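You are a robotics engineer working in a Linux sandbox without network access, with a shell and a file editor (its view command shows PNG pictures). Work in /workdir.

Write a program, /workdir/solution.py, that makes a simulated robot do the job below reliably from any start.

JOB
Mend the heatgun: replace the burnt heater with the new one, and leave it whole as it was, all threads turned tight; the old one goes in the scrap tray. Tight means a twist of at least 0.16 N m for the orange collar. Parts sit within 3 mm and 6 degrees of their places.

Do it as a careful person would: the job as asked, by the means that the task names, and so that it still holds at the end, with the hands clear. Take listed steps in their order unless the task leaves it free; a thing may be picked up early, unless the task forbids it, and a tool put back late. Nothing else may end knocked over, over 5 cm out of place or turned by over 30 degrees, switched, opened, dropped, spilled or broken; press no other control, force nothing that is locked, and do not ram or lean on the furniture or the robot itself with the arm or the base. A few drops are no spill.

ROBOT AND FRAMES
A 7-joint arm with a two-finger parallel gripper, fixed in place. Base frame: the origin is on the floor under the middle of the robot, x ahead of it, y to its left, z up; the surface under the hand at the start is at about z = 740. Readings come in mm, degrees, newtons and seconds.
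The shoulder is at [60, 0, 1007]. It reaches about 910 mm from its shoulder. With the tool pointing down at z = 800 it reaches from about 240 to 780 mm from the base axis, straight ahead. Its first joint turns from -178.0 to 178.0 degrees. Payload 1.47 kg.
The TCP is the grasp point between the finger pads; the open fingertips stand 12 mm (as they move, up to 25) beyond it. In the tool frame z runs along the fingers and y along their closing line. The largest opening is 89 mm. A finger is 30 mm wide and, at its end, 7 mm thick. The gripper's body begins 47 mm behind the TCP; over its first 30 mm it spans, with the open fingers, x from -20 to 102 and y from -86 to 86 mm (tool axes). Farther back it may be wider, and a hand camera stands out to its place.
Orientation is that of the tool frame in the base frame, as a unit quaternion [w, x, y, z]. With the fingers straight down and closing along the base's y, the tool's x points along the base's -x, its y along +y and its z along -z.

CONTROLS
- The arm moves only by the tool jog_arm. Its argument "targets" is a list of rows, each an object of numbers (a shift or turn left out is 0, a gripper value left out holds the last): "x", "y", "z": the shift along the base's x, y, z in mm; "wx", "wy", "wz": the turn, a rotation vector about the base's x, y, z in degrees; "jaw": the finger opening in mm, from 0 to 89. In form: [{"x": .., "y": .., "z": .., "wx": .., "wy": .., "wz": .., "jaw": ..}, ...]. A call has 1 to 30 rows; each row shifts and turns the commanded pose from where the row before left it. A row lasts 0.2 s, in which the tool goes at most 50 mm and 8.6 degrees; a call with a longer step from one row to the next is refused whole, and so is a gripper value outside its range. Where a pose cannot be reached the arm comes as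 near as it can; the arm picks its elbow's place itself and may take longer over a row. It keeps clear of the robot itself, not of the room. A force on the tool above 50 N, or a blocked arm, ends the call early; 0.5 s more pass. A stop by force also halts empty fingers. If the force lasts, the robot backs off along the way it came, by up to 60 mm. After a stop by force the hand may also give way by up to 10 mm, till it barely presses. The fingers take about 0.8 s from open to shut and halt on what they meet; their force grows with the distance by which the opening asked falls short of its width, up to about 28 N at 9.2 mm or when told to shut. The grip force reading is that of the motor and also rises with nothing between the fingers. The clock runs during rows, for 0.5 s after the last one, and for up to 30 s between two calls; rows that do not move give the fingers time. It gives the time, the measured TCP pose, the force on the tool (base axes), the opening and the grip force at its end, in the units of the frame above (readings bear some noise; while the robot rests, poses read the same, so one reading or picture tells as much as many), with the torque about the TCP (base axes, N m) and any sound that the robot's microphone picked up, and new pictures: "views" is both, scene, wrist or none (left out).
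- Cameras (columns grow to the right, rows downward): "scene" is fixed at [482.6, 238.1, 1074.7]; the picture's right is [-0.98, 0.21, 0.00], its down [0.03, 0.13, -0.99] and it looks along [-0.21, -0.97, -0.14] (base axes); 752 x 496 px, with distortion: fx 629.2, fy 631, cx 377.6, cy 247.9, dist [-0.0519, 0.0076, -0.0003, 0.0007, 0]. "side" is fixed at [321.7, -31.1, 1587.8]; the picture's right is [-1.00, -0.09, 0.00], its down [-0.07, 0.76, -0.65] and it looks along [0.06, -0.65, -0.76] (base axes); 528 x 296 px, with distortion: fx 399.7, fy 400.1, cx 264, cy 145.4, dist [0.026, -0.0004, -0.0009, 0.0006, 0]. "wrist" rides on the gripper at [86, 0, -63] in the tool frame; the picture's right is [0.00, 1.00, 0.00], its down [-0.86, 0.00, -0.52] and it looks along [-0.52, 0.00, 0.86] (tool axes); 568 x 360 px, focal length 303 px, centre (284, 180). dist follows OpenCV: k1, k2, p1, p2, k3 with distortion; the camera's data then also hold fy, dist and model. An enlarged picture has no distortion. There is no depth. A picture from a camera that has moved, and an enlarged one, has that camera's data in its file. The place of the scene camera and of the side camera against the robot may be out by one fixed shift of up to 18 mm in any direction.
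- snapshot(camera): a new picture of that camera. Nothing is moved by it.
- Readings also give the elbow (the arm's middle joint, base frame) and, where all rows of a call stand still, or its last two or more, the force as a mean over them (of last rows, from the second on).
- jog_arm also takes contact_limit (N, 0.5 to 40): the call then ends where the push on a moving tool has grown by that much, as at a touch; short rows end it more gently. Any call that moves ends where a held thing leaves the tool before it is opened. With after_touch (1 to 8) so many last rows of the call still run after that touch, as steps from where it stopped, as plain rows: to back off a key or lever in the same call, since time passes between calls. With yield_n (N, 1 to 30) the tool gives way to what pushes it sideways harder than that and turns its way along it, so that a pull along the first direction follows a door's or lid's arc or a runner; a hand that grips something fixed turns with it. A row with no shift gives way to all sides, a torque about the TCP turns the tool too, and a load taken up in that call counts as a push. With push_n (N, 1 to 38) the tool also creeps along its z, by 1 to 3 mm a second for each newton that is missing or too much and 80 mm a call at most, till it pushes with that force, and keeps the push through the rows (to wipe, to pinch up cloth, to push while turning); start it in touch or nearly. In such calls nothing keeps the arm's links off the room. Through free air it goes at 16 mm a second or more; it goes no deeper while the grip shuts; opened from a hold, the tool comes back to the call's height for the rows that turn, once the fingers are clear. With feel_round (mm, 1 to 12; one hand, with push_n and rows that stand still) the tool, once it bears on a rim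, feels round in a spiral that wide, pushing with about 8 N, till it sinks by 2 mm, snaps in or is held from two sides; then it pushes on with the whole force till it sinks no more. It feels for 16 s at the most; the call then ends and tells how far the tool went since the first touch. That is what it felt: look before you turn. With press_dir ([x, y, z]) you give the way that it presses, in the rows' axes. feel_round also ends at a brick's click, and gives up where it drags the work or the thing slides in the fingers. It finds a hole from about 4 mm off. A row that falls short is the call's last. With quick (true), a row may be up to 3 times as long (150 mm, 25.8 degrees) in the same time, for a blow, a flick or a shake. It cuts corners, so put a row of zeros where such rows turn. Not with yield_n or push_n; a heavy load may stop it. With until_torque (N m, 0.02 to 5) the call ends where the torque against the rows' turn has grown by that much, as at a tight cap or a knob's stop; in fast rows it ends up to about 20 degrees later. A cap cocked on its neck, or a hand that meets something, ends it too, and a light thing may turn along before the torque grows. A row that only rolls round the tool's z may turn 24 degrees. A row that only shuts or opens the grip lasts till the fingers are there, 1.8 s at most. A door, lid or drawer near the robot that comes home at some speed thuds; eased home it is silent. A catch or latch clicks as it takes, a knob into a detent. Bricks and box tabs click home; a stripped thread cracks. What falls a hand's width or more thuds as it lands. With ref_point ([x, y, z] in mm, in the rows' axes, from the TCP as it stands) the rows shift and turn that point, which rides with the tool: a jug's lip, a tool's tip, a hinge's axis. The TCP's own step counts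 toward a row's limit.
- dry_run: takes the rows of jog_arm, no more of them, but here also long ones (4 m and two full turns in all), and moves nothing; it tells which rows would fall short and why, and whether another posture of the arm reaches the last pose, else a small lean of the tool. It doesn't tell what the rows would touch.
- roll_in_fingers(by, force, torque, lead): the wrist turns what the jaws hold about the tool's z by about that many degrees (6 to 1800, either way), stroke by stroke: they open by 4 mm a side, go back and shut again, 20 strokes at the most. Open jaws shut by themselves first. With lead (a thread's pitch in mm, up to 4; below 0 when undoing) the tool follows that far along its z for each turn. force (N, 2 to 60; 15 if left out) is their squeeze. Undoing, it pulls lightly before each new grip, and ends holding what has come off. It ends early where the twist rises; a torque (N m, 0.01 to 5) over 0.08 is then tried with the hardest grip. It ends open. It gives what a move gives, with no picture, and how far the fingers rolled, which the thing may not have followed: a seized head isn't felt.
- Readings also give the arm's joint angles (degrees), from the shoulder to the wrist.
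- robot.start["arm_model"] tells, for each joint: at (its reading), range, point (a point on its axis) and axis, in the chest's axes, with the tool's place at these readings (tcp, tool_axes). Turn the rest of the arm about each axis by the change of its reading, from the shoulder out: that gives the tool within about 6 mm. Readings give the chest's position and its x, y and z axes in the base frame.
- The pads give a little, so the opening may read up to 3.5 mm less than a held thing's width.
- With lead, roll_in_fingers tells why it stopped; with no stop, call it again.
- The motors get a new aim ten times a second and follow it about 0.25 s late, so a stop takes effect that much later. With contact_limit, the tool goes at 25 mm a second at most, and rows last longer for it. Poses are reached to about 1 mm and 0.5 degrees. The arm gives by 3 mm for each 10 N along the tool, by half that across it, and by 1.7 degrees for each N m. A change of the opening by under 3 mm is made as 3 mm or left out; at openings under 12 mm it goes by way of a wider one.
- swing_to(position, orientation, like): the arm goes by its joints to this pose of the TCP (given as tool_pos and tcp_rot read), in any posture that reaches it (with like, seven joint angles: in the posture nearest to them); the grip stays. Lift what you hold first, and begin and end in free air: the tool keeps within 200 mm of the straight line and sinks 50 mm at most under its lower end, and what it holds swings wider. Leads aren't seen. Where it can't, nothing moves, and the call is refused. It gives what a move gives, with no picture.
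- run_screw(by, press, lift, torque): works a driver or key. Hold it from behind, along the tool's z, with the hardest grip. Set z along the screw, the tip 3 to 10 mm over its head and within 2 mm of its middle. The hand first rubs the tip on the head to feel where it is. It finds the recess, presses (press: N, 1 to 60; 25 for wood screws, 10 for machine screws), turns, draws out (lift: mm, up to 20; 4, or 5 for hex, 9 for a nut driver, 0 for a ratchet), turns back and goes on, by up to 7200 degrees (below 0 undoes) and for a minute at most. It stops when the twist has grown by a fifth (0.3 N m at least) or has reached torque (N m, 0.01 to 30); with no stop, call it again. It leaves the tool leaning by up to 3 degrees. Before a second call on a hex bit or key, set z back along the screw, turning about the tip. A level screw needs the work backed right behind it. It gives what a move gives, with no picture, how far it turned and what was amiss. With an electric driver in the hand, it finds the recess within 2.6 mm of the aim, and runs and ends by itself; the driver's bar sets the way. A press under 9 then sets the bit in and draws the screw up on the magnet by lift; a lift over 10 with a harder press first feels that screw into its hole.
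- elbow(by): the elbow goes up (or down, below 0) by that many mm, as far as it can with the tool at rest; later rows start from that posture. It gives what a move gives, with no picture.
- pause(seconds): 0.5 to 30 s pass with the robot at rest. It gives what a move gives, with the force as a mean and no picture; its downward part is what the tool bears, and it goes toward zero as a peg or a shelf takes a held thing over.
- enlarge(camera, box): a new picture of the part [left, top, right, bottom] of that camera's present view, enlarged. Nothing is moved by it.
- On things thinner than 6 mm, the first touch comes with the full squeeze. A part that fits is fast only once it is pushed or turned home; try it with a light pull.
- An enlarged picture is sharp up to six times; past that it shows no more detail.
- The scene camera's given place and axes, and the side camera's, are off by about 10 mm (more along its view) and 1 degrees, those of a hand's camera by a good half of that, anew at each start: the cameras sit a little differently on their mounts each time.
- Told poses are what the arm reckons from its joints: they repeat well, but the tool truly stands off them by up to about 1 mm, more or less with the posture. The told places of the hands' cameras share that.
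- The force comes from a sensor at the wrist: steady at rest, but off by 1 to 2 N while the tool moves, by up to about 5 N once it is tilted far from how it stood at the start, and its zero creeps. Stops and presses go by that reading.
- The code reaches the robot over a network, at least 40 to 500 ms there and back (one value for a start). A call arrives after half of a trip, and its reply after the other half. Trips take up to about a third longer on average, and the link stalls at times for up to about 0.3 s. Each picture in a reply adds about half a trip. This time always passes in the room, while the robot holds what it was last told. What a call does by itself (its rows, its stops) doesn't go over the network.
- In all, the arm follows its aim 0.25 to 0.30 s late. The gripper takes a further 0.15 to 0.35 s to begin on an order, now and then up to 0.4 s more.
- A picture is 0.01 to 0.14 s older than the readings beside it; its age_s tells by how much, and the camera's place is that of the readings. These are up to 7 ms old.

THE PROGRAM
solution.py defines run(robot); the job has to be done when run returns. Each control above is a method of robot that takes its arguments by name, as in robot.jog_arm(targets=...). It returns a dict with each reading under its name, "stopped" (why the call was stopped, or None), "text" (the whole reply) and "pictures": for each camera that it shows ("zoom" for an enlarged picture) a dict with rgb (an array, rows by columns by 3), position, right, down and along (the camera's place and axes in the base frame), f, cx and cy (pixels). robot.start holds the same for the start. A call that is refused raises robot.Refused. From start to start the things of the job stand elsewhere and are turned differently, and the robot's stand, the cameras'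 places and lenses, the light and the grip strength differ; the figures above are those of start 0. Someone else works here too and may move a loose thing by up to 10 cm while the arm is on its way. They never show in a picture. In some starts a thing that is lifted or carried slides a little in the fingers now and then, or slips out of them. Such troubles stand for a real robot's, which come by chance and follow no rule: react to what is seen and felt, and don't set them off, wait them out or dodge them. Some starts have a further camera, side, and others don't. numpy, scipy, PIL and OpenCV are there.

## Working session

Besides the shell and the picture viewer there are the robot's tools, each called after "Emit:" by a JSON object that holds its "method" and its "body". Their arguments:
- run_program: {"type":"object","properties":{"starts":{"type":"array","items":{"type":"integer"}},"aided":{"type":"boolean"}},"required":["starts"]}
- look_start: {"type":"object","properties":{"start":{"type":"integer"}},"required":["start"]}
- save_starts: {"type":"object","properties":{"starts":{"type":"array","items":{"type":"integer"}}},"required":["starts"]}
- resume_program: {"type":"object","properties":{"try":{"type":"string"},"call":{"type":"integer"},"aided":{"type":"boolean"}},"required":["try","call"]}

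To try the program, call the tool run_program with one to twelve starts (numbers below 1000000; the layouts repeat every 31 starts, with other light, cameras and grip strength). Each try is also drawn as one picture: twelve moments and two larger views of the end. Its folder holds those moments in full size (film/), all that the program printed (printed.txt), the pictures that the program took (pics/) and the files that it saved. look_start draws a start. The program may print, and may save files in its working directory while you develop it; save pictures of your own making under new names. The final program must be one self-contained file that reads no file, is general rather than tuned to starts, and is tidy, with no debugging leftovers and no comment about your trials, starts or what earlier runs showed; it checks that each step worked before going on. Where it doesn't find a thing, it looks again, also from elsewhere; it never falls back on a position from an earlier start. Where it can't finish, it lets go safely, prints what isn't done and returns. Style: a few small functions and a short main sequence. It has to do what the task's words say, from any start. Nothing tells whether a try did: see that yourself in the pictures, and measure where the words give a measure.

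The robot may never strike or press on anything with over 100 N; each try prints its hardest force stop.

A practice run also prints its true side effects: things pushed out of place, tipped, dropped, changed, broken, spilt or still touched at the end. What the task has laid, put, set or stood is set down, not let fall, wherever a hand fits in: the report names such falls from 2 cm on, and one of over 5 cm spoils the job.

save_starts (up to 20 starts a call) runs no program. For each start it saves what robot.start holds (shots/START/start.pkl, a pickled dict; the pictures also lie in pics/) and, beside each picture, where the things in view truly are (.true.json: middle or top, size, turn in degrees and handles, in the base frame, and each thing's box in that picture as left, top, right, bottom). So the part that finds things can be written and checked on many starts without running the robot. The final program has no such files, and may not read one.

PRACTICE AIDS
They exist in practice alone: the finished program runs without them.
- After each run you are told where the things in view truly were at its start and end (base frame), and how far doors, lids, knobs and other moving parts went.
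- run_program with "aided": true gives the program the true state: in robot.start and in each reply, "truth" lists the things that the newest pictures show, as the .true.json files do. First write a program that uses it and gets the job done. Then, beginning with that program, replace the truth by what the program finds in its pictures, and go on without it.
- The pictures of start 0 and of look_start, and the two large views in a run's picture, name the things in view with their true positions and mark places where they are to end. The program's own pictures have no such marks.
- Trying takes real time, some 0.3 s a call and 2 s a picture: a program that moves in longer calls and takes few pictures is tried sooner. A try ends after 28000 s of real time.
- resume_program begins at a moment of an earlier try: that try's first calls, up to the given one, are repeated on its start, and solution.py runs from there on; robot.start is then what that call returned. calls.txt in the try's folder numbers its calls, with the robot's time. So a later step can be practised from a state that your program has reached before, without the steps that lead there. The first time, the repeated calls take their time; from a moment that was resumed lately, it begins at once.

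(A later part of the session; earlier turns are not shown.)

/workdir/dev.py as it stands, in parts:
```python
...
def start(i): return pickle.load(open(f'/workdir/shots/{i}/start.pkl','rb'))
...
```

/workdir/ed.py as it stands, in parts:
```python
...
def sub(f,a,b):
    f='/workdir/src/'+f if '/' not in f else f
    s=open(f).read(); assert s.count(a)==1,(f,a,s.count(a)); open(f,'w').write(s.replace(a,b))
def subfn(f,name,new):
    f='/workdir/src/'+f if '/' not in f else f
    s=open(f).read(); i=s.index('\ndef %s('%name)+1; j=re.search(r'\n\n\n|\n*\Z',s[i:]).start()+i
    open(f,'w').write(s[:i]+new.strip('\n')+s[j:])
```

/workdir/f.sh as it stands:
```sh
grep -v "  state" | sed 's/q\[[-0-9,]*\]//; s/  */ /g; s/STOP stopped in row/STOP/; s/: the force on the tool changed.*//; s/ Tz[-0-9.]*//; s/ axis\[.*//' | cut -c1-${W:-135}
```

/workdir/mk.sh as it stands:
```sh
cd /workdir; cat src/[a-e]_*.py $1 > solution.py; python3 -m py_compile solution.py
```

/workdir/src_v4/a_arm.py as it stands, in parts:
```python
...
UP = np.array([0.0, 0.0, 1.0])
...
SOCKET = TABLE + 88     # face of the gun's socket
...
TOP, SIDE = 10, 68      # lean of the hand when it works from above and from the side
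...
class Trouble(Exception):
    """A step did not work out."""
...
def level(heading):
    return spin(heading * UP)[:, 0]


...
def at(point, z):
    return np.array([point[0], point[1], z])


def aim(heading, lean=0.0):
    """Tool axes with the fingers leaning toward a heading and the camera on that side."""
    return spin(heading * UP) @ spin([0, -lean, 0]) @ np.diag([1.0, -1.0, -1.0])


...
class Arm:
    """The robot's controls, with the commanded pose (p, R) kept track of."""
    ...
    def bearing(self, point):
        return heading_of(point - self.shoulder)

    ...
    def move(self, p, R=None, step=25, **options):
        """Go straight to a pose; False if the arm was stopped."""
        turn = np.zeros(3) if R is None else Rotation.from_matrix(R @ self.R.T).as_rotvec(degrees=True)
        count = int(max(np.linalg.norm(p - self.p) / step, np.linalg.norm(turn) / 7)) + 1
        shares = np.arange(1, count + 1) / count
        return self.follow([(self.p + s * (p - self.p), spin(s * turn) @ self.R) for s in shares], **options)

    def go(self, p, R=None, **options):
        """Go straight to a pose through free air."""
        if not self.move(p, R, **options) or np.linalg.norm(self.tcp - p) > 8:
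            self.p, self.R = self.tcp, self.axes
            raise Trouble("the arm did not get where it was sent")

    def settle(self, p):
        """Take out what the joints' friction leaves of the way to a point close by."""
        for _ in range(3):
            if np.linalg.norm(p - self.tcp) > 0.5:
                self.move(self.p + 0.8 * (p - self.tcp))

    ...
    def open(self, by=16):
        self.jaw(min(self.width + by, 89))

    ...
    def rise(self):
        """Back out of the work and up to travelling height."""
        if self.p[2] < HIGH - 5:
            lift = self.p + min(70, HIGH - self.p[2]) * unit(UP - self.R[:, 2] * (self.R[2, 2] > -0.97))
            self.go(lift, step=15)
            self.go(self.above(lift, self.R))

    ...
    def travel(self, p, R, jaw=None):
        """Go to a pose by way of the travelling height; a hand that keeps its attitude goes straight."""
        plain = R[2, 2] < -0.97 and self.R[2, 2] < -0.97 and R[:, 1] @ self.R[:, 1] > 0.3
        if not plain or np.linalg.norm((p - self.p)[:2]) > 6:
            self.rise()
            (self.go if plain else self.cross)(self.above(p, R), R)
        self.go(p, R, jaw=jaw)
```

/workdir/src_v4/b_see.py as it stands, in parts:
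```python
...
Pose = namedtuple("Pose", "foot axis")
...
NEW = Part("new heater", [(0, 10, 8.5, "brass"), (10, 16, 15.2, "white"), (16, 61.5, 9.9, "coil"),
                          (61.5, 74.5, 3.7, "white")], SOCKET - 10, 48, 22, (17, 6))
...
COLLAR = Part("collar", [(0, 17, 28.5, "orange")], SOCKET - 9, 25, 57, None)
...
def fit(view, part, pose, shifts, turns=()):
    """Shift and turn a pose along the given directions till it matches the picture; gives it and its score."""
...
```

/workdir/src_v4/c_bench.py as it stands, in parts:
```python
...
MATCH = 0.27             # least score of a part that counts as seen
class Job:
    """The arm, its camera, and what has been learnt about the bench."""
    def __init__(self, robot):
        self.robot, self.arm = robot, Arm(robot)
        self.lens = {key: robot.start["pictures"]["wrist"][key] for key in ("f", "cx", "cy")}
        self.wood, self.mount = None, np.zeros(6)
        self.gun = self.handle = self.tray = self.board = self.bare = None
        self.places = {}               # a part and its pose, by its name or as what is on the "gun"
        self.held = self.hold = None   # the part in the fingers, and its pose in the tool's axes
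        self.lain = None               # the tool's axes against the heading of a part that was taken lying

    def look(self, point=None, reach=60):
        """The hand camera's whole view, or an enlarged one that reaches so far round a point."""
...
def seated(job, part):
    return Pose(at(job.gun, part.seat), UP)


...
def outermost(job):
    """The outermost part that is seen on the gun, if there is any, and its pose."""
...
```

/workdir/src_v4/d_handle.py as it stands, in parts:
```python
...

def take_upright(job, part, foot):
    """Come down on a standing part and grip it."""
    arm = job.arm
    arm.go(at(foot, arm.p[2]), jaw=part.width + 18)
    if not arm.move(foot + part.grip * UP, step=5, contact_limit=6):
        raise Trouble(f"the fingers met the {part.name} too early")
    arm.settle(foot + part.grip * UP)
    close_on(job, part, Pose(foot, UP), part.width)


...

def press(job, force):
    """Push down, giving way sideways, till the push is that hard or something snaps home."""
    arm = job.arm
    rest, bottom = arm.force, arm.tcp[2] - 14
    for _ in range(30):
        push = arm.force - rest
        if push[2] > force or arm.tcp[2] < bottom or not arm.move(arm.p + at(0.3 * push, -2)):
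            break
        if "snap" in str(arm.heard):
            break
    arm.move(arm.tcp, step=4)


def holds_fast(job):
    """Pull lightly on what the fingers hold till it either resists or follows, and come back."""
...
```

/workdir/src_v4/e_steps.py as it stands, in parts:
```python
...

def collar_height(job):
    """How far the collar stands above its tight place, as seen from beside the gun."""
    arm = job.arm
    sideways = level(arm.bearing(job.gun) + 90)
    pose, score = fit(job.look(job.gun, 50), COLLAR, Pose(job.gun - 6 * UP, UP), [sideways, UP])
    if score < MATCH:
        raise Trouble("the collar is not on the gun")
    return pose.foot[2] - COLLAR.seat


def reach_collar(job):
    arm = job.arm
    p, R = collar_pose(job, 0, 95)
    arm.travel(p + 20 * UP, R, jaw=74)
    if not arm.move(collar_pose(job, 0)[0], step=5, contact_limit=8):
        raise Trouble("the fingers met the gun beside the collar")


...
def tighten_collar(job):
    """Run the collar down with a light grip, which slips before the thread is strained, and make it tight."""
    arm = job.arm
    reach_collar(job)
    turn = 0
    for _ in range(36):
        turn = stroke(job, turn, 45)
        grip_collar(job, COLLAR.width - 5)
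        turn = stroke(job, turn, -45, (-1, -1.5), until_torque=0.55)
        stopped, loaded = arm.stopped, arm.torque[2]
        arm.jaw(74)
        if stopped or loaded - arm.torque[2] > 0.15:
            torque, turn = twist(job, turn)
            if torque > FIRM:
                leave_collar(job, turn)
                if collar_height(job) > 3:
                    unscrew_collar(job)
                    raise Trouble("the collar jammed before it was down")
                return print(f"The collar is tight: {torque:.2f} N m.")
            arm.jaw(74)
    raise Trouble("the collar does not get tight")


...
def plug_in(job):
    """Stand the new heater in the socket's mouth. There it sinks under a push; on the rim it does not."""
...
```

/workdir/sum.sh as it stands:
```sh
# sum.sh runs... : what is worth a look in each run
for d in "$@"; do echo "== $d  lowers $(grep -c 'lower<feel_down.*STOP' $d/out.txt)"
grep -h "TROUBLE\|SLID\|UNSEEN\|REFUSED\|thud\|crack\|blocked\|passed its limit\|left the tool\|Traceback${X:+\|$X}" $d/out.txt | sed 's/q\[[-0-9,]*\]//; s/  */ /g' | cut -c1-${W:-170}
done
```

Emit:
{"method": "run_program", "body": {"starts": [4054,4055,4056,4057,4058,4059,4060,4061,4062,4063,4064,4065]}}

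```text
start 4054: the program ran to its end; ended at 730 s after 433 calls; force stops 0; side effects: none; picture: runs/058_start4054/film.png
truly, at the start (base frame, mm): steel barrel middle [190.0, 628.0, 878.0], turned 0.0 degrees; heater middle [410.0, 648.0, 753.0], turned 57.0 degrees; orange collar middle [190.0, 628.0, 829.0], turned 0.0 degrees; gun scrap top [514.0, 664.0, 744.0], turned -70.0 degrees
truly, at the end (base frame, mm): steel barrel middle [190.0, 629.0, 878.0], turned 2.0 degrees; heater middle [190.0, 628.0, 856.0], turned -91.0 degrees; orange collar middle [190.0, 628.0, 829.0], turned 89.0 degrees; burnt heater middle [507.0, 654.0, 757.0], turned -34.0 degrees; gun scrap top [514.0, 664.0, 744.0], turned -70.0 degrees
The collar is tight: 0.48 N m.
The heatgun is mended.

start 4055: the program ran to its end; ended at 709 s after 430 calls; force stops 0; side effects: none; picture: runs/058_start4055/film.png
truly, at the start (base frame, mm): steel barrel middle [190.0, 628.0, 878.0], turned 0.0 degrees; heater middle [303.0, 504.0, 753.0], turned 139.0 degrees; orange collar middle [190.0, 628.0, 829.0], turned 0.0 degrees; gun scrap top [499.0, 697.0, 744.0], turned 27.0 degrees
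truly, at the end (base frame, mm): steel barrel middle [190.0, 628.0, 878.0], turned 2.0 degrees; heater middle [190.0, 628.0, 856.0], turned -126.0 degrees; orange collar middle [190.0, 628.0, 829.0], turned 109.0 degrees; burnt heater middle [497.0, 688.0, 757.0], turned -25.0 degrees; gun scrap top [499.0, 697.0, 744.0], turned 27.0 degrees; leaflet middle [161.0, 848.0, 873.0], turned -9.0 degrees
The collar is tight: 0.78 N m.
The heatgun is mended.

start 4056: the program ran to its end; ended at 742 s after 449 calls; force stops 0; side effects: none; picture: runs/058_start4056/film.png
truly, at the start (base frame, mm): steel barrel middle [90.0, 628.0, 878.0], turned 0.0 degrees; heater middle [285.0, 695.0, 753.0], turned 20.0 degrees; orange collar middle [90.0, 628.0, 829.0], turned 0.0 degrees; gun scrap top [337.0, 525.0, 744.0], turned -1.0 degrees
truly, at the end (base frame, mm): steel barrel middle [90.0, 628.0, 878.0], turned -1.0 degrees; heater middle [90.0, 628.0, 856.0], turned -68.0 degrees; orange collar middle [90.0, 628.0, 829.0], turned 90.0 degrees; burnt heater middle [329.0, 517.0, 757.0], turned -28.0 degrees; gun scrap top [337.0, 525.0, 744.0], turned -1.0 degrees; scrap tray middle [337.0, 525.0, 755.0], turned -1.0 degrees
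The collar is tight: 0.91 N m.
The heatgun is mended.

start 4057: the program ran to its end; ended at 739 s after 437 calls; force stops 0; side effects: none; picture: runs/058_start4057/film.png
truly, at the start (base frame, mm): steel barrel middle [628.0, -190.0, 878.0], turned -90.0 degrees; heater middle [560.0, -74.0, 753.0], turned -66.0 degrees; orange collar middle [628.0, -190.0, 829.0], turned -90.0 degrees; gun scrap top [780.0, -305.0, 744.0], turned 70.0 degrees
truly, at the end (base frame, mm): steel barrel middle [628.0, -190.0, 878.0], turned -90.0 degrees; heater middle [628.0, -190.0, 856.0], turned 169.0 degrees; orange collar middle [628.0, -190.0, 829.0], turned -15.0 degrees; burnt heater middle [766.0, -302.0, 757.0], turned -113.0 degrees; gun scrap top [780.0, -305.0, 744.0], turned 70.0 degrees; scrap tray middle [780.0, -305.0, 755.0], turned 70.0 degrees
The collar is tight: 0.65 N m.
The heatgun is mended.

start 4058: the program ran to its end; ended at 848 s after 458 calls; force stops 0; side effects: none; picture: runs/058_start4058/film.png
truly, at the start (base frame, mm): steel barrel middle [140.0, 628.0, 878.0], turned 0.0 degrees; heater middle [69.0, 689.0, 753.0], turned 64.0 degrees; orange collar middle [140.0, 628.0, 829.0], turned 0.0 degrees; gun scrap top [370.0, 627.0, 744.0], turned 1.0 degrees
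truly, at the end (base frame, mm): steel barrel middle [140.0, 629.0, 878.0], turned 7.0 degrees; heater middle [140.0, 628.0, 856.0], turned -123.0 degrees; orange collar middle [140.0, 628.0, 829.0], turned 87.0 degrees; burnt heater middle [360.0, 620.0, 757.0], turned 1.0 degrees; gun scrap top [370.0, 628.0, 744.0], turned 1.0 degrees; scrap tray middle [370.0, 628.0, 755.0], turned 1.0 degrees
The collar is tight: 0.52 N m.
The heatgun is mended.

start 4059: the program ran to its end; ended at 722 s after 414 calls; force stops 0; side effects: none; picture: runs/058_start4059/film.png
truly, at the start (base frame, mm): steel barrel middle [140.0, 628.0, 878.0], turned 0.0 degrees; heater middle [408.0, 675.0, 753.0], turned -97.0 degrees; orange collar middle [140.0, 628.0, 829.0], turned 0.0 degrees; gun scrap top [427.0, 512.0, 744.0], turned 8.0 degrees; scrap tray middle [427.0, 512.0, 755.0], turned 8.0 degrees
truly, at the end (base frame, mm): steel barrel middle [140.0, 628.0, 878.0], turned 3.0 degrees; heater middle [140.0, 628.0, 856.0], turned -104.0 degrees; orange collar middle [140.0, 628.0, 829.0], turned 7.0 degrees; burnt heater middle [425.0, 513.0, 757.0], turned -33.0 degrees; gun scrap top [427.0, 512.0, 744.0], turned 8.0 degrees; scrap tray middle [427.0, 512.0, 755.0], turned 8.0 degrees
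The collar is tight: 0.88 N m.
The heatgun is mended.

start 4060: the program ran to its end; ended at 779 s after 435 calls; force stops 0; side effects: none; picture: runs/058_start4060/film.png
truly, at the start (base frame, mm): steel barrel middle [-10.0, 628.0, 878.0], turned 0.0 degrees; heater middle [117.0, 774.0, 753.0], turned -173.0 degrees; orange collar middle [-10.0, 628.0, 829.0], turned 0.0 degrees; gun scrap top [272.0, 656.0, 744.0], turned 3.0 degrees
truly, at the end (base frame, mm): steel barrel middle [-10.0, 627.0, 878.0], turned 1.0 degrees; heater middle [-10.0, 628.0, 856.0], turned -106.0 degrees; orange collar middle [-10.0, 628.0, 829.0], turned 86.0 degrees; burnt heater middle [274.0, 649.0, 757.0], turned -13.0 degrees; gun scrap top [272.0, 656.0, 744.0], turned 3.0 degrees; scrap tray middle [272.0, 656.0, 755.0], turned 3.0 degrees
The collar is tight: 0.96 N m.
The heatgun is mended.

start 4061: the program ran to its end; ended at 852 s after 432 calls; force stops 0; side effects: none; picture: runs/058_start4061/film.png
truly, at the start (base frame, mm): steel barrel middle [380.0, -508.0, 878.0], turned -135.0 degrees; heater middle [323.0, -722.0, 753.0], turned -21.0 degrees; orange collar middle [380.0, -508.0, 829.0], turned -135.0 degrees; gun scrap top [120.0, -673.0, 744.0], turned 126.0 degrees
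truly, at the end (base frame, mm): steel barrel middle [381.0, -507.0, 878.0], turned -136.0 degrees; heater middle [380.0, -508.0, 856.0], turned 146.0 degrees; orange collar middle [380.0, -508.0, 829.0], turned -49.0 degrees; burnt heater middle [114.0, -666.0, 757.0], turned -168.0 degrees; gun scrap top [120.0, -673.0, 744.0], turned 126.0 degrees; scrap tray middle [120.0, -673.0, 755.0], turned 126.0 degrees
The collar is tight: 0.80 N m.
The heatgun is mended.

start 4062: the program ran to its end; ended at 742 s after 422 calls; force stops 0; side effects: none; picture: runs/058_start4062/film.png
truly, at the start (base frame, mm): steel barrel middle [380.0, -578.0, 878.0], turned -135.0 degrees; heater middle [260.0, -794.0, 753.0], turned 26.0 degrees; orange collar middle [380.0, -578.0, 829.0], turned -135.0 degrees; gun scrap top [168.0, -625.0, 744.0], turned -144.0 degrees
truly, at the end (base frame, mm): steel barrel middle [380.0, -578.0, 878.0], turned -137.0 degrees; heater middle [380.0, -578.0, 856.0], turned 92.0 degrees; orange collar middle [380.0, -578.0, 829.0], turned -155.0 degrees; burnt heater middle [173.0, -612.0, 757.0], turned -170.0 degrees; gun scrap top [168.0, -625.0, 744.0], turned -144.0 degrees; scrap tray middle [168.0, -625.0, 755.0], turned -144.0 degrees; leaflet middle [601.0, -681.0, 873.0], turned -152.0 degrees
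The collar is tight: 0.66 N m.
The heatgun is mended.

start 4063: the program ran to its end; ended at 768 s after 470 calls; force stops 0; side effects: none; picture: runs/058_start4063/film.png
truly, at the start (base frame, mm): steel barrel middle [40.0, 628.0, 878.0], turned 0.0 degrees; heater middle [254.0, 727.0, 753.0], turned -79.0 degrees; orange collar middle [40.0, 628.0, 829.0], turned 0.0 degrees; gun scrap top [218.0, 506.0, 744.0], turned -35.0 degrees; scrap tray middle [218.0, 506.0, 755.0], turned -35.0 degrees
truly, at the end (base frame, mm): steel barrel middle [40.0, 629.0, 878.0], turned -2.0 degrees; heater middle [40.0, 628.0, 856.0], turned -88.0 degrees; orange collar middle [40.0, 628.0, 829.0], turned 87.0 degrees; burnt heater middle [221.0, 515.0, 757.0], turned -34.0 degrees; gun scrap top [218.0, 506.0, 744.0], turned -35.0 degrees; scrap tray middle [218.0, 506.0, 755.0], turned -35.0 degrees
Trouble: the part slipped out of the fingers.
Trouble: the barrel with the collar touches down too early.
The collar is tight: 0.66 N m.
The heatgun is mended.

start 4064: the program ran to its end; ended at 822 s after 433 calls; force stops 0; side effects: none; picture: runs/058_start4064/film.png
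truly, at the start (base frame, mm): steel barrel middle [508.0, 451.0, 878.0], turned -45.0 degrees; heater middle [819.0, 288.0, 753.0], turned 75.0 degrees; orange collar middle [508.0, 451.0, 829.0], turned -45.0 degrees; gun scrap top [613.0, 227.0, 744.0], turned -82.0 degrees; scrap tray middle [613.0, 227.0, 755.0], turned -82.0 degrees
truly, at the end (base frame, mm): steel barrel middle [508.0, 451.0, 878.0], turned -42.0 degrees; heater middle [508.0, 451.0, 856.0], turned -113.0 degrees; orange collar middle [508.0, 451.0, 829.0], turned 39.0 degrees; burnt heater middle [618.0, 223.0, 757.0], turned -65.0 degrees; gun scrap top [614.0, 228.0, 744.0], turned -81.0 degrees; scrap tray middle [614.0, 228.0, 755.0], turned -81.0 degrees; leaflet middle [670.0, 612.0, 873.0], turned -48.0 degrees
The collar is tight: 0.53 N m.
The heatgun is mended.

start 4065: the program ran to its end; ended at 1237 s after 620 calls; force stops 0; side effects: none; picture: runs/058_start4065/film.png
truly, at the start (base frame, mm): steel barrel middle [678.0, -140.0, 878.0], turned -90.0 degrees; heater middle [769.0, -403.0, 753.0], turned 46.0 degrees; orange collar middle [678.0, -140.0, 829.0], turned -90.0 degrees; gun scrap top [553.0, -369.0, 744.0], turned -104.0 degrees
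truly, at the end (base frame, mm): steel barrel middle [678.0, -140.0, 878.0], turned -90.0 degrees; heater middle [678.0, -140.0, 857.0], turned 149.0 degrees; orange collar middle [678.0, -140.0, 829.0], turned 75.0 degrees; burnt heater middle [543.0, -365.0, 757.0], turned -117.0 degrees; gun scrap top [554.0, -369.0, 744.0], turned -104.0 degrees; scrap tray middle [554.0, -369.0, 755.0], turned -104.0 degrees; leaflet middle [946.0, -43.0, 873.0], turned -107.0 degrees
Trouble: the collar jammed before it was down.
The collar is tight: 0.78 N m.
The heatgun is mended.
```

```bash
cd /workdir && sh sum.sh runs/058* | grep -v REFUSED | grep -B1 -v "^==" ; grep "see_hold\|lower<set_down" runs/058_start4063/out.txt | tail -12 | sh f.sh | cut -c1-110; echo; grep -n "twist\|collar_height\|STOP.*torque" runs/058_start4065/out.txt | sed 's/q\[[-0-9,]*\]//; s/  */ /g' | cut -c1-140; grep -c "stroke<tighten" runs/058_start4065/out.txt; grep -h collar_height runs/05[78]*/out.txt | sed -E 's/.*collar (s[0-9.]+) foot\[ *\S+ +\S+ +([0-9.]+).*/\1:\2/' | tr '\n' ' '
```

```text
== runs/058_start4063  lowers 2
 #344 526s rise<travel p[-101.5 532.2 865.2] F[ 0. 0.5 -0.9] Tz-0.01 w30.1 STOP stopped in row 5: the held thing left the tool; the commanded pose is now the measured one
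TROUBLE Trouble the part slipped out of the fingers
 check_hold SLID 37 barrel with the collar 
TROUBLE Trouble the barrel with the collar touches down too early
--
== runs/058_start4065  lowers 3
 #318 568s press<fit_new_heater p[ 676.3 -139. 863.2] F[-3. -0.4 2.5] Tz0.05 w22.1 STOP stopped in row 1: the arm was blocked; the commanded pose is now the measured one 
TROUBLE Trouble the collar jammed before it was down
 #213 355s lower<set_down p[220.5 511.2 788.6] F[-0.2 0.4 -0.3] w22.0 
 #214 357s lower<set_down p[219.9 511.8 777.6] F[0.2 0.2 0.5] w22.0 STOP 8
 see_hold new heater True 0.49 [0. 0. 0.]
 see_hold new heater True 0.52 [0. 0. 0.]
 see_hold sleeve with the spacer True 0.49 [0. 0. 0.]
 see_hold barrel with the collar True 0.50 [ -0. 0.1 -37. ]
 #358 543s lower<set_down p[-101.9 531.9 847.5] F[ 0.2 0.5 -0.2] w30.1 
 #359 545s lower<set_down p[-102.4 532.8 844.4] F[-0.1 0.2 0.6] w30.1 STOP 4
 see_hold barrel with the collar True 0.47 [0. 0. 0.]
 #373 562s lower<set_down p[-101.9 531.8 854. ] F[ 0.3 0.2 -0.6] w29.5 
 #374 564s lower<set_down p[-102.2 532.4 844.2] F[0.1 0. 0.4] w29.5 STOP 8
 see_hold barrel with the collar True 0.48 [0. 0. 0.]

507: #446 831s stroke<twist p[ 670.7 -140.1 841.5] F[-0.1 -0.5 -0.6] Tz0.09 w73.6 
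509: #448 834s stroke<twist p[ 670.5 -139.6 841.5] F[-1.7 0.8 -0.5] Tz0.38 w57.3 
510: #449 836s stroke<twist p[ 670.5 -139.3 841.5] F[-0.2 -0.8 -0.5] Tz0.36 w57.3 
511: #450 837s stroke<twist p[ 670.6 -139.2 841.5] F[ 0. -1.5 -0.3] Tz0.37 w57.3 
512: #451 838s stroke<twist p[ 670.6 -139.1 841.5] F[ 0.2 -1.2 0. ] Tz0.31 w57.3 
513: #452 840s stroke<twist p[ 670.6 -139.1 841.5] F[ 0.3 -2. -0.3] Tz0.35 w57.3 
514: #453 841s stroke<twist p[ 670.6 -139. 841.5] F[ 0. -1.7 -0.3] Tz0.39 w57.3 
515: #454 842s stroke<twist p[ 670.6 -138.8 841.5] F[ 0.3 -1.1 -0.5] Tz0.32 w57.3 
516: #455 843s stroke<twist p[ 670.6 -138.7 841.5] F[-0.2 -1.8 -0.7] Tz0.37 w57.3 
517: #456 844s stroke<twist p[ 670.5 -138.4 841.4] F[-0.6 -2.4 -0.4] Tz0.97 w57.3 
521: fit062 #460 collar_height collar s0.58 foot[ 677.5 -138.6 822.1] moved[0.2 0.8 0.1] turn0.0 axis[ 0. 0. 100.]
670: #607 1217s stroke<tighten_collar p[ 671.8 -137.8 840.7] F[-0.9 -0.5 1.2] Tz-0.09 w57.9 STOP stopped in row 7: the torque grew by the am
672: #609 1220s stroke<twist p[ 670.4 -139.3 841.8] F[-0.1 -0.1 -0.4] Tz0.04 w73.9 
674: #611 1224s stroke<twist p[ 670.2 -139.7 841.9] F[ 0.1 -1. -0.6] Tz0.31 w57.3 
675: #612 1225s stroke<twist p[ 670.2 -139.5 841.9] F[ 0. -1.1 -0.8] Tz0.35 w57.3 
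676: #613 1226s stroke<twist p[ 670.3 -139.4 841.9] F[-0.3 -0.9 -0.2] Tz0.32 w57.3 
677: #614 1227s stroke<twist p[ 670.4 -139.3 841.9] F[ 0.2 -2.8 -0.4] Tz0.83 w57.3 
681: fit063 #618 collar_height collar s0.59 foot[ 677.5 -138.6 821.6] moved[ 0.2 0.7 -0.4] turn0.0 axis[ 0. 0. 100.]
50
s0.59:820.3 s0.59:819.2 s0.60:819.2 s0.60:818.7 s0.60:819.1 s0.60:819.4 s0.59:818.8 s0.60:819.1 s0.60:818.7 s0.57:814.7 s0.59:818.8 s0.60:819.4 s0.59:818.6 s0.59:818.4 s0.60:819.4 s0.59:819.4 s0.60:819. s0.60:819.3 s0.60:819.7 s0.60:818.8 s0.59:818.8 s0.60:818.7 s0.60:819.5 s0.58:822.1 s0.59:821.6 
```

```bash
cd /workdir && grep "fit_new_heater" runs/058_start4065/out.txt | cut -c1-150 | sed 's/  */ /g' | tail -22; for d in runs/058_start4065 runs/057_start4051 runs/057_start4042 runs/058_start4064; do grep "  gun" $d/out.txt | cut -c1-110; grep " calibrate " $d/out.txt | sed -E 's/.*collar (s[0-9.]+).*moved(\[[^]]*\]).*/\1\2/' | tr -s ' ' | tr '\n' ' '; echo; done; grep -c snap runs/05[78]*/out.txt | tr '\n' ' ' | sed 's/runs.05._start//g; s/.out.txt//g'
```

```text
 #304 553s press<fit_new_heater p[ 676.8 -139.2 870.6] F[-2.5 0.7 20.2] Tz0.02 w22.1 q[-12,29,-1,97,1,43,-1] 
 #305 554s press<fit_new_heater p[ 676.7 -139.3 870.5] F[-3.2 0.8 21.8] Tz0.02 w22.1 q[-12,29,-1,97,1,43,-1] 
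 #306 555s press<fit_new_heater p[ 676.6 -139.2 870.4] F[-1.6 0.4 23.3] Tz0.02 w22.1 q[-12,29,-1,98,1,42,-1] 
 #307 556s press<fit_new_heater p[ 676.4 -139.1 870. ] F[-2.7 0.6 25.8] Tz0.04 w22.1 q[-12,29,-1,98,1,42,-1] 
 #308 557s press<fit_new_heater p[ 676.2 -139.1 870. ] F[-1.8 0.3 28. ] Tz0.03 w22.1 q[-12,29,-1,98,1,42,-1] 
 #309 558s press<fit_new_heater p[ 676.2 -139.1 869.9] F[-3.3 0.8 30.8] Tz0.03 w22.1 q[-12,29,-1,98,1,42,-1] 
 #310 559s press<fit_new_heater p[ 676. -139.1 869.9] F[-1.9 0.4 32.6] Tz0.03 w22.1 q[-12,29,-1,98,1,41,-1] 
 #311 560s press<fit_new_heater p[ 676. -139.1 869.7] F[-3.2 0.5 35. ] Tz0.02 w22.1 q[-12,29,-1,98,1,41,-1] 
 #312 562s press<fit_new_heater p[ 676. -139.2 865.3] F[ 2.2 -1.3 28.4] Tz0.04 w22.1 q[-12,29,-1,99,1,40,-1] 
 #313 563s press<fit_new_heater p[ 676.4 -139. 863.6] F[-0.2 -0.2 31.4] Tz0.04 w22.1 q[-12,29,-1,99,1,40,-1] 
 #314 564s press<fit_new_heater p[ 676.3 -139. 863.5] F[-0.5 0.2 33. ] Tz0.03 w22.1 q[-12,29,-1,99,1,40,-1] 
 #315 565s press<fit_new_heater p[ 676.3 -139. 863.5] F[-2.4 0.7 35.8] Tz0.04 w22.1 q[-12,29,-1,99,1,40,-1] 
 #316 566s press<fit_new_heater p[ 676.3 -138.9 863.4] F[-3.1 0.3 38.2] Tz0.05 w22.1 q[-12,29,-1,99,1,40,-1] 
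 #317 567s press<fit_new_heater p[ 676.2 -139. 863.3] F[-3.2 0.7 40.3] Tz0.05 w22.1 q[-12,29,-1,99,1,40,-1] 
 #318 568s press<fit_new_heater p[ 676.3 -139. 863.2] F[-3. -0.4 2.5] Tz0.05 w22.1 q[-12,29,-1,99,1,39,-1] STOP stopped in row 1: the arm was bl
 #319 570s press<fit_new_heater p[ 676.3 -139. 863.2] F[-2.6 -0.6 2.5] Tz0.04 w22.1 q[-12,29,-1,99,1,40,-1] 
 #320 571s holds_fast<fit_new_heater p[ 676.3 -139. 863.2] F[ 2.5 -1.2 -0.2] Tz0.02 w22.1 q[-12,29,-1,99,1,40,-1] 
 #321 572s holds_fast<fit_new_heater p[ 676.3 -139. 863.2] F[ 4.1 -1.5 -0.8] Tz0.03 w22.1 q[-12,29,-1,99,1,40,-1] 
 #322 574s holds_fast<fit_new_heater p[ 676.3 -139. 863.2] F[-0.8 -0.4 1.3] Tz0.03 w22.1 q[-12,29,-1,99,1,40,-1] 
 #323 575s settle<fit_new_heater p[ 676.3 -139. 863.2] F[-3.6 0.4 3.1] Tz0.03 w22.1 q[-12,29,-1,99,1,40,-1] 
 #324 576s settle<fit_new_heater p[ 676.5 -139. 863.3] F[-6.5 1.3 4.1] Tz0.04 w22.1 q[-12,29,-1,99,1,40,-1] 
 #325 577s settle<fit_new_heater p[ 676.5 -139. 863.3] F[-6.2 1.3 3.9] Tz0.03 w22.1 q[-12,29,-1,99,1,40,-1] 
  gun [ 677.3 -139.4  828. ] mount [-3.1 -1.8 -3.7  0.7  0.2  0.3] handle -89 tray [ 554.5 -359.8]
s0.68[ 0.5 -8.4 -3.2] s0.59[ 8.1 -4.6 1.4] s0.57[ 0.8 -0.6 -1.2] s0.56[ 1.5 -0.7 0.6] s0.56[ 0.4 0.5 -1.3] s0.59[-0.2 0.3 -0.3] s0.46[0.1 0.2 0. ] s0.59[0. 0.1 0.1] 
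  gun [505.4 450.5 828. ] mount [ 8.9  3.5  9.7  0.1  0.5 -0.7] handle -44 tray [609.4 188.2]
s0.80[ -9. -12.5 9.7] s0.58[ -2. -17.9 0. ] s0.57[-0.2 0.4 -1. ] s0.57[0.8 0.6 0.4] s0.54[-0.4 -0.9 -0.1] s0.59[ 0.2 -0.8 -0.2] s0.49[-0.3 -0.2 1.9] s0.57[-0.8 -0.9 0.4] 
  gun [ 90.7 627.5 828. ] mount [-1.6 -6.4  5.3  0.3 -0.3  0.1] handle 1 tray [335.7 554.7]
s0.66[5.5 2.1 4.7] s0.59[ 3.3 12.2 4.4] s0.56[0.6 0. 0. ] s0.55[0.2 1.2 1. ] s0.56[-0.7 -0.1 -0.6] s0.59[ 0.5 -0.3 -0.1] s0.44[0.1 0.3 0.3] s0.58[0.2 0.2 0.7] 
  gun [507.2 451.2 828. ] mount [-5.4  2.8  5.8 -0.2  0.5 -0.1] handle -44 tray [611.1 234.5]
s0.78[ 0.8 -2.7 5.8] s0.60[-5.1 3.2 -1.3] s0.56[ 0.5 0.4 -1.1] s0.57[ 1. -0.5 1.2] s0.55[-0.1 0. -1.1] s0.59[-0. -0.5 0.1] s0.44[-0. -0.2 1. ] s0.58[-0.4 0. 0.7] 
4042:1 4043:1 4044:1 4045:1 4046:1 4047:1 4048:1 4049:1 4050:1 4051:1 4052:1 4053:1 4054:1 4055:1 4056:1 4057:1 4058:1 4059:1 4060:1 4061:1 4062:1 4063:1 4064:1 4065:0 
```

```bash
cd /workdir && for d in runs/058_start4065 runs/044_start4034 runs/058_start4064; do echo $d; grep "press<plug\|press<fit_new_heater\|jaw<close_on" $d/out.txt | awk '/plug/{f=1} f' | sed -E 's/.* ([a-z]+<[a-z]{3})\S* p\[ *\S+ +\S+ +([0-9.]+) *\] F\[ *\S+ +\S+ +([-0-9.]+) *\].*\] +(.*)/\1 \2:\3\4/' | sed 's/press<//' | head -36 | tr '\n' ' ' | tr -s ' '; echo; done
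cat > ex/p6.py <<'EOF'

def run(robot):
    np.set_printoptions(precision=1,suppress=True,linewidth=200)
    class R:
        def __init__(s,r): s.r=r; s.start=dict(r.start); s.start['stopped']=None; s.start.setdefault('arm_model',dict(point=[[0,0,0],[60,0,0]])); s.Refused=r.Refused
        def __getattr__(s,n): return getattr(s.r,n)
    arm=Arm(R(robot))
    def t(tag):
        t=[t for t in robot.snapshot(camera='wrist')['truth'] if t['name']=='heater'][0]
        print(tag,arm.tcp,arm.force,t['centre'],t['tilt'],arm.heard)
    t('start')
    for k in range(9):
        arm.move(arm.p+3*UP); t('pull')
        if arm.tcp[2]>870: break
EOF
sh mk.sh ex/p6.py
```

```text
runs/058_start4065
plu 869.1:2.3 plu 868.4:4.5 plu 868.4:0.5 plu 868.4:2.2 plu 868.3:4.6 plu 867.8:6.6 plu 867.:8.9 plu 865.9:9.7 plu 865.6:11.6 plu 865.3:14.3 plu 865.6:0.5 jaw<clo 870.7:-0.2 fit 870.7:2.5 fit 870.7:4.8 fit 870.7:6.8 fit 870.7:9.5 fit 870.7:12.4 fit 870.9:13.9 fit 870.8:16.3 fit 870.7:18.2 fit 870.6:20.2 fit 870.5:21.8 fit 870.4:23.3 fit 870.:25.8 fit 870.:28. fit 869.9:30.8 fit 869.9:32.6 fit 869.7:35. fit 865.3:28.4 fit 863.6:31.4 fit 863.5:33. fit 863.5:35.8 fit 863.4:38.2 fit 863.3:40.3 fit 863.2:2.5STOP stopped in row 1: the arm was blocked; the commanded pose is now the measured one fit 863.2:2.5 
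runs/044_start4034
plu 869.4:3.5 plu 868.7:6. plu 868.2:7.4 plu 867.6:8.7 plu 866.3:10.5 plu 866.2:12.1 plu 865.8:13.9 plu 866.1:1.4 jaw<clo 871.2:1.1 fit 871.2:4.1 fit 871.2:5.9 fit 871.2:8.3 fit 871.2:10.2 fit 871.2:13.1 fit 871.:14.8 fit 870.7:17.2 fit 870.5:19.1 fit 870.4:20.7 fit 870.2:22.5 fit 869.8:24.2 fit 866.:20.9HEARD snap fit 865.8:1.5 jaw<clo 782.7:0.7 jaw<clo 799.9:0.7 
runs/058_start4064
plu 869.1:2.7 plu 868.7:3.7 plu 868.8:-1. plu 869.1:2.6 plu 868.4:4.7 plu 867.7:6.3 plu 866.9:7.8 plu 865.9:8.8 plu 865.7:10.6 plu 865.4:12.6 plu 865.6:0. jaw<clo 871.2:0.4 fit 871.2:3.2 fit 871.2:5.3 fit 871.2:7.4 fit 871.2:10. fit 871.1:11.3 fit 871.1:13.9 fit 870.6:15.6 fit 870.3:18.2 fit 869.8:19.5 fit 869.5:21. fit 866.:18.3HEARD snap fit 866.1:-0.2 jaw<clo 782.7:-0.1 jaw<clo 800.5:-0.1 
```

Emit:
{"method": "resume_program", "body": {"try": "058_start4065", "call": 322, "aided": true}}

```text
start 4065: the program ran to its end; ended at 584 s after 9 calls; force stops 0; side effects: gun heater is still touched; picture: runs/059_start4065/film.png
truly, at the start (base frame, mm): steel barrel middle [678.0, -140.0, 878.0], turned -90.0 degrees; heater middle [769.0, -403.0, 753.0], turned 46.0 degrees; orange collar middle [678.0, -140.0, 829.0], turned -90.0 degrees; gun scrap top [553.0, -369.0, 744.0], turned -104.0 degrees
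truly, at the end (base frame, mm): brown sleeve middle [523.0, 95.0, 765.0], turned -66.0 degrees; blue spacer middle [523.0, 95.0, 795.0], turned -65.0 degrees; steel barrel middle [619.0, 51.0, 790.0], turned -73.0 degrees; heater middle [674.0, -139.0, 872.0], turned 148.0 degrees; orange collar middle [619.0, 51.0, 749.0], turned 13.0 degrees; burnt heater middle [543.0, -365.0, 757.0], turned -117.0 degrees; gun scrap top [554.0, -369.0, 744.0], turned -104.0 degrees; leaflet middle [946.0, -43.0, 873.0], turned -107.0 degrees; scrap tray middle [554.0, -369.0, 755.0], turned -104.0 degrees
start [ 676.5 -139.   865.2] [-3.6  0.8  1.9] [673.0, -139.0, 859.0] 8 None
pull [ 676.5 -139.   865.2] [-2.6  1.2 -0.5] [673.0, -139.0, 859.0] 8 None
pull [ 676.5 -139.   865.3] [ 2.9 -0.7 -6. ] [673.0, -139.0, 859.0] 8 None
pull [ 676.4 -139.   865.4] [  5.   -1.2 -10.3] [673.0, -139.0, 859.0] 8 None
pull [ 676.7 -139.2  877.8] [-0.2 -0.1 -1. ] [674.0, -139.0, 872.0] 10 None
```

```bash
cd /workdir && grep -n "outermost ('new\|jaw<open\|jaw<close_on\|take_upright<fit_new" runs/058_start4065/out.txt | sh f.sh | cut -c1-120 | sed -n '8,22p'; for d in runs/037* runs/05[78]*; do grep -h "outermost ('new" $d/out.txt | head -2 | sed -E 's/.*array\(\[ *([-0-9.]+) *, *([-0-9.]+).*/\1,\2/' | tr '\n' '>' ; echo -n "  "; done; echo
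cat > solution.py <<'EOF'
def run(robot):
    r=robot.snapshot(camera='wrist')
    print(robot.start.get('tool_pos'),robot.start.get('grip_width'),[(t['name'],t.get('centre'),t.get('tilt')) for t in r.get('truth',[]) if t['name'] in ('heater',)])
EOF
```

```text
284: #251 470s jaw<open p[487.6 -95.9 764.8] F[ 0.1 0.1 -0.5] w88.8 
297: #263 493s jaw<close_on p[494.6 -93.2 771.4] F[ 0.2 0. -0.2] w22.1 
324: #287 526s jaw<open p[ 657.4 -134.5 865.9] F[ 0. -0.5 -0.3] w37.6 
335: outermost ('new heater', array([ -1.4, 1.9, -10. ]))
336: #293 537s take_upright<fit_new_heater p[ 677.2 -139.5 963. ] F[-0.3 -0.2 -0.5] w39.7 
337: #294 541s take_upright<fit_new_heater p[ 677.6 -139.4 870.8] F[ 0. -0.1 -0.3] w39.7 
338: #295 543s jaw<close_on p[ 677.4 -139.4 870.7] F[-0.2 0. -0.2] w22.1 
369: #326 579s jaw<open p[ 676.6 -139. 863.3] F[-0.3 -0.1 -0.3] w37.6 
379: outermost ('new heater', array([ -0.7, 0.8, -10. ]))
394: #342 603s jaw<close_on p[523.1 96.7 783.2] F[-0.1 0.1 -0.1] w30.4 
416: #362 636s jaw<open p[ 677.7 -139.6 879.1] F[ 0. -0.2 -0.1] w46.4 
432: #376 657s jaw<close_on p[619.1 51.7 800. ] F[-0.2 -0.4 -0.3] w37.1 
448: #390 682s jaw<open p[ 676.4 -139.2 888. ] F[ 0.1 -0.2 -0.2] w53.6 
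613: #551 1053s jaw<open p[ 591.4 -119.6 894. ] F[-0.1 -0.5 -0.7] w88.8 
-0.5,0.7>0.1,-0.4>  -0.5,-0.6>0.2,0.2>  -0.3,-1.5>0.1,0.2>  1.,-1.6>-0.1,-0.4>  -0.5,-1.1>0.2,0.3>  -0.6,0.6>-0.3,-0.5>  -0.4,-0.8>-0.1,0.2>  1.1,-0.8>-0.,0.1>  -0.9,0.2>0.7,0.>  -0.3,-0.8>-0.1,-0.3>  -0.1,-0.7>0.2,0.3>  -0.2,-0.9>0.3,0.5>  -0.2,-0.5>-0.2,1.>  0.2,-1.>-0.1,-0.1>  -0.8,-1.8>-0.3,0.1>  -0.3,-0.7>0.1,0.1>  0.2,-0.9>0.,0.6>  -0.7,1.1>0.1,-0.4>  -1.3,0.2>0.1,0.>  -0.,-0.8>0.6,-0.1>  -1.,0.6>0.2,-0.4>  -1.2,-0.3>-0.,-0.1>  -0.1,-1.2>0.1,-0.2>  0.1,-0.5>-0.,-0.2>  0.,-0.4>0.1,0.3>  0.2,-0.8>0.1,0.1>  -0.3,-0.7>-0.1,0.5>  -1.,0.1>0.3,-0.2>  -0.1,-0.7>-0.3,0.1>  0.1,-0.7>0.2,-0.2>  0.2,-0.6>-0.1,0.6>  -0.5,0.7>-0.1,0.2>  -0.3,0.5>0.3,-0.4>  -0.5,-1.8>0.2,-0.8>  -0.4,-0.6>-0.1,0.2>  -1.4,1.9>-0.7,0.8>  
```

Emit:
{"method": "resume_program", "body": {"try": "058_start4065", "call": 286, "aided": true}}

```text
start 4065: the program ran to its end; ended at 527 s after 1 calls; force stops 0; side effects: none; picture: runs/060_start4065/film.png
truly, at the start (base frame, mm): steel barrel middle [678.0, -140.0, 878.0], turned -90.0 degrees; heater middle [769.0, -403.0, 753.0], turned 46.0 degrees; orange collar middle [678.0, -140.0, 829.0], turned -90.0 degrees; gun scrap top [553.0, -369.0, 744.0], turned -104.0 degrees
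truly, at the end (base frame, mm): brown sleeve middle [523.0, 95.0, 765.0], turned -66.0 degrees; steel barrel middle [619.0, 51.0, 790.0], turned -73.0 degrees; heater middle [674.0, -139.0, 861.0], turned 149.0 degrees; orange collar middle [619.0, 51.0, 749.0], turned 13.0 degrees; burnt heater middle [543.0, -365.0, 757.0], turned -117.0 degrees; gun scrap top [554.0, -369.0, 744.0], turned -104.0 degrees; scrap tray middle [554.0, -369.0, 755.0], turned -104.0 degrees; leaflet middle [946.0, -43.0, 873.0], turned -107.0 degrees
[657.3, -135.3, 866.7] 37.6 [('heater', [674.0, -139.0, 861.0], 6)]
```

Emit:
{"method": "resume_program", "body": {"try": "058_start4065", "call": 294, "aided": true}}

```text
start 4065: the program ran to its end; ended at 545 s after 1 calls; force stops 0; side effects: gun heater is still touched; picture: runs/061_start4065/film.png
truly, at the start (base frame, mm): steel barrel middle [678.0, -140.0, 878.0], turned -90.0 degrees; heater middle [769.0, -403.0, 753.0], turned 46.0 degrees; orange collar middle [678.0, -140.0, 829.0], turned -90.0 degrees; gun scrap top [553.0, -369.0, 744.0], turned -104.0 degrees
truly, at the end (base frame, mm): brown sleeve middle [523.0, 95.0, 765.0], turned -66.0 degrees; blue spacer middle [523.0, 95.0, 795.0], turned -65.0 degrees; steel barrel middle [619.0, 51.0, 790.0], turned -73.0 degrees; heater middle [674.0, -140.0, 861.0], turned 149.0 degrees; orange collar middle [619.0, 51.0, 749.0], turned 13.0 degrees; burnt heater middle [543.0, -365.0, 757.0], turned -117.0 degrees; gun scrap top [554.0, -369.0, 744.0], turned -104.0 degrees; leaflet middle [946.0, -43.0, 873.0], turned -107.0 degrees; scrap tray middle [554.0, -369.0, 755.0], turned -104.0 degrees
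[677.8, -139.6, 870.8] 22.1 [('heater', [674.0, -140.0, 861.0], 6)]
```

Emit:
{"method": "resume_program", "body": {"try": "058_start4065", "call": 295, "aided": true}}

```text
start 4065: the program ran to its end; ended at 546 s after 1 calls; force stops 0; side effects: gun heater is still touched; picture: runs/062_start4065/film.png
truly, at the start (base frame, mm): steel barrel middle [678.0, -140.0, 878.0], turned -90.0 degrees; heater middle [769.0, -403.0, 753.0], turned 46.0 degrees; orange collar middle [678.0, -140.0, 829.0], turned -90.0 degrees; gun scrap top [553.0, -369.0, 744.0], turned -104.0 degrees
truly, at the end (base frame, mm): brown sleeve middle [523.0, 95.0, 765.0], turned -66.0 degrees; blue spacer middle [523.0, 95.0, 795.0], turned -65.0 degrees; steel barrel middle [619.0, 51.0, 790.0], turned -73.0 degrees; heater middle [674.0, -140.0, 861.0], turned 149.0 degrees; orange collar middle [619.0, 51.0, 749.0], turned 13.0 degrees; burnt heater middle [543.0, -365.0, 757.0], turned -117.0 degrees; gun scrap top [554.0, -369.0, 744.0], turned -104.0 degrees; leaflet middle [946.0, -43.0, 873.0], turned -107.0 degrees; scrap tray middle [554.0, -369.0, 755.0], turned -104.0 degrees
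[677.8, -139.6, 870.8] 22.1 [('heater', [674.0, -140.0, 861.0], 6)]
```

```bash
cd /workdir && python3 - <<'EOF'
import sys; sys.path.insert(0,'/workdir')
from ed import *
subfn('d_handle.py','press','''def press(job, force):
    """Push down, giving way sideways, till the push is that hard or something snaps home; True if it snapped."""
    arm = job.arm
    rest, bottom = arm.force, arm.tcp[2] - 14
    for _ in range(30):
        moving = arm.move(arm.p + at(0.3 * (arm.force - rest), -2))
        snapped = "snap" in str(arm.heard)
        if snapped or not moving or arm.force[2] - rest[2] > force or arm.tcp[2] < bottom:
            break
    arm.move(arm.tcp, step=4)
    return snapped
''')
sub('d_handle.py','def take_upright(job, part, foot):','def take_upright(job, part, foot, room=18):')
sub('d_handle.py','arm.go(at(foot, arm.p[2]), jaw=part.width + 18)','arm.go(at(foot, arm.p[2]), jaw=part.width + room)')
subfn('e_steps.py','fit_new_heater','''def push_home(job):
    """Press the new heater till it snaps home. If it stands cocked, a grip at right angles sets it straight."""
    arm = job.arm
    for turn in (0, 90, 0, -90):
        arm.travel(job.gun + 135 * UP, aim(arm.bearing(job.gun) + turn, TOP))
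        take_upright(job, NEW, seated(job, NEW).foot + 5 * UP, 28)
        snapped, fast = press(job, 38), holds_fast(job)
        arm.settle(at(job.gun, arm.tcp[2]))
        let_go(job)
        if snapped and fast:
            return
    if not fast:
        raise Trouble("the new heater is not fast")


def fit_new_heater(job):
    if outermost(job)[0] is not NEW:
        plug_in(job)
        if outermost(job)[0] is not NEW:
            raise Trouble("the new heater is not on the gun")
    push_home(job)
''')
subfn('e_steps.py','collar_height','''def collar_height(job):
    """The height of the collar, as seen from beside the gun."""
    sideways = level(job.arm.bearing(job.gun) + 90)
    pose, score = fit(job.look(job.gun, 50), COLLAR, Pose(job.gun - 6 * UP, UP), [sideways, UP])
    if score < MATCH:
        raise Trouble("the collar is not on the gun")
    return pose.foot[2]
''')
sub('e_steps.py','''    arm.travel(p + 20 * UP, R, jaw=74)
''','''    arm.travel(p + 20 * UP, R, jaw=74)
    job.tight = job.tight or collar_height(job)
''')
sub('e_steps.py','if collar_height(job) > 3:','if collar_height(job) > job.tight + 2.5:')
sub('c_bench.py','''        self.places = {}  ''','''        self.tight = None              # the height at which the collar was seen before it was undone
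        self.places = {}  ''')
EOF
cat > ex/p7.py <<'EOF'

def run(robot):
    np.set_printoptions(precision=1,suppress=True,linewidth=200)
    class R:
        def __init__(s,r):
            s.r=r; s.start=dict(r.start); s.start['stopped']=None; s.start.setdefault('arm_model',dict(point=[[0,0,0],[60,0,0]])); s.Refused=r.Refused
            s.start['pictures']=r.snapshot(camera='wrist')['pictures']
        def __getattr__(s,n): return getattr(s.r,n)
    job=Job(R(robot)); arm=job.arm; job.gun=np.array([677.3,-139.4,SOCKET]); arm.open()
    def t(*tag):
        t=[t for t in robot.snapshot(camera='wrist')['truth'] if t['name']=='heater']
        print(*tag,arm.tcp,t and (t[0]['centre'],t[0]['tilt']))
    global press,let_go
    p0,l0=press,let_go
    def press(job,f):
        t('gripped'); r=p0(job,f); t('pressed',r); return r
    def let_go(job): l0(job); t('released')
    push_home(job); arm.rise()
EOF
sh mk.sh ex/p7.py; grep -n "tight" src/*.py | head
```

```text
src/c_bench.py:17:        self.tight = None              # the height at which the collar was seen before it was undone
src/e_steps.py:31:    job.tight = job.tight or collar_height(job)
src/e_steps.py:75:def tighten_collar(job):
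src/e_steps.py:76:    """Run the collar down with a light grip, which slips before the thread is strained, and make it tight."""
src/e_steps.py:90:                if collar_height(job) > job.tight + 2.5:
src/e_steps.py:93:                return print(f"The collar is tight: {torque:.2f} N m.")
src/e_steps.py:95:    raise Trouble("the collar does not get tight")
src/e_steps.py:245:         ("tighten the collar", tighten_collar)]
```

Emit:
{"method": "resume_program", "body": {"try": "058_start4065", "call": 286, "aided": true}}

```text
start 4065: the program ran to its end; ended at 626 s after 70 calls; force stops 0; side effects: none; picture: runs/063_start4065/film.png
truly, at the start (base frame, mm): steel barrel middle [678.0, -140.0, 878.0], turned -90.0 degrees; heater middle [769.0, -403.0, 753.0], turned 46.0 degrees; orange collar middle [678.0, -140.0, 829.0], turned -90.0 degrees; gun scrap top [553.0, -369.0, 744.0], turned -104.0 degrees
truly, at the end (base frame, mm): brown sleeve middle [523.0, 95.0, 765.0], turned -66.0 degrees; blue spacer middle [523.0, 95.0, 795.0], turned -65.0 degrees; steel barrel middle [619.0, 51.0, 790.0], turned -73.0 degrees; heater middle [678.0, -140.0, 856.0], turned 149.0 degrees; orange collar middle [619.0, 51.0, 749.0], turned 13.0 degrees; burnt heater middle [543.0, -365.0, 757.0], turned -117.0 degrees; gun scrap top [554.0, -369.0, 744.0], turned -104.0 degrees; leaflet middle [946.0, -43.0, 873.0], turned -107.0 degrees; scrap tray middle [554.0, -369.0, 755.0], turned -104.0 degrees
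gripped [ 677.4 -139.3  871.3] ([674.0, -140.0, 861.0], 6)
pressed False [ 677.7 -139.4  865.1] ([674.0, -139.0, 859.0], 6)
released [ 677.7 -139.4  865.2] ([674.0, -140.0, 859.0], 6)
gripped [ 677.5 -138.9  871.1] ([677.0, -140.0, 860.0], 1)
pressed True [ 677.6 -139.2  866.1] ([678.0, -140.0, 856.0], 1)
released [ 676.3 -138.8  866. ] ([678.0, -140.0, 856.0], 0)
```

```bash
cd /workdir && rm -rf src_v5 && cp -r src src_v5; for s in 057_start4043 057_start4044 058_start4058 057_start4047 057_start4046; do echo -n "$s: "; grep "choose\|STEP" runs/$s/out.txt | sed -E "s/.*head (-?[0-9]+) lean.*/\1/; s/STEP (\S+).*call ([0-9]+).*/|\1@\2/" | grep -v choose | tr '\n' ' '; echo; done; grep -n "jaw<open\|jaw<close_on\|leave_collar<" runs/057_start4043/out.txt | sed -E 's/.*(#[0-9]+) [0-9]+s (\S+) p(\[[^]]*\]).*/\1 \2/' | tr '\n' ' '
```

```text
057_start4043: |find@0 |take@31 -0 -0 |put@179 0 |fit@228 25 -90 3 0 |put@328 0 0 0 -0 |tighten@395 
057_start4044: |find@0 |take@31 0 -0 |put@185 -0 |fit@241 -28 -30 -29 0 |put@347 0 0 0 -0 -0 |put@408 0 -0 |tighten@442 
058_start4058: |find@0 |take@34 0 0 |put@183 30 |fit@231 65 90 -3 0 |put@334 0 -0 0 0 |tighten@389 
057_start4047: |find@0 |take@31 0 0 |put@179 0 |fit@235 -15 150 -31 -0 |put@326 0 0 0 0 |tighten@385 
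057_start4046: |find@0 |take@31 0 0 |put@179 0 |fit@223 -55 -15 -17 0 |put@312 0 0 0 -0 |tighten@372 
#124 leave_collar<unscrew_collar #132 jaw<close_on #149 jaw<open #157 jaw<close_on #174 jaw<open #184 jaw<close_on #216 jaw<open #243 jaw<close_on #251 jaw<open #263 jaw<close_on #300 jaw<open #308 jaw<close_on #328 jaw<open #342 jaw<close_on #353 jaw<open #370 jaw<close_on #393 jaw<open #458 leave_collar<tighten_collar 
```

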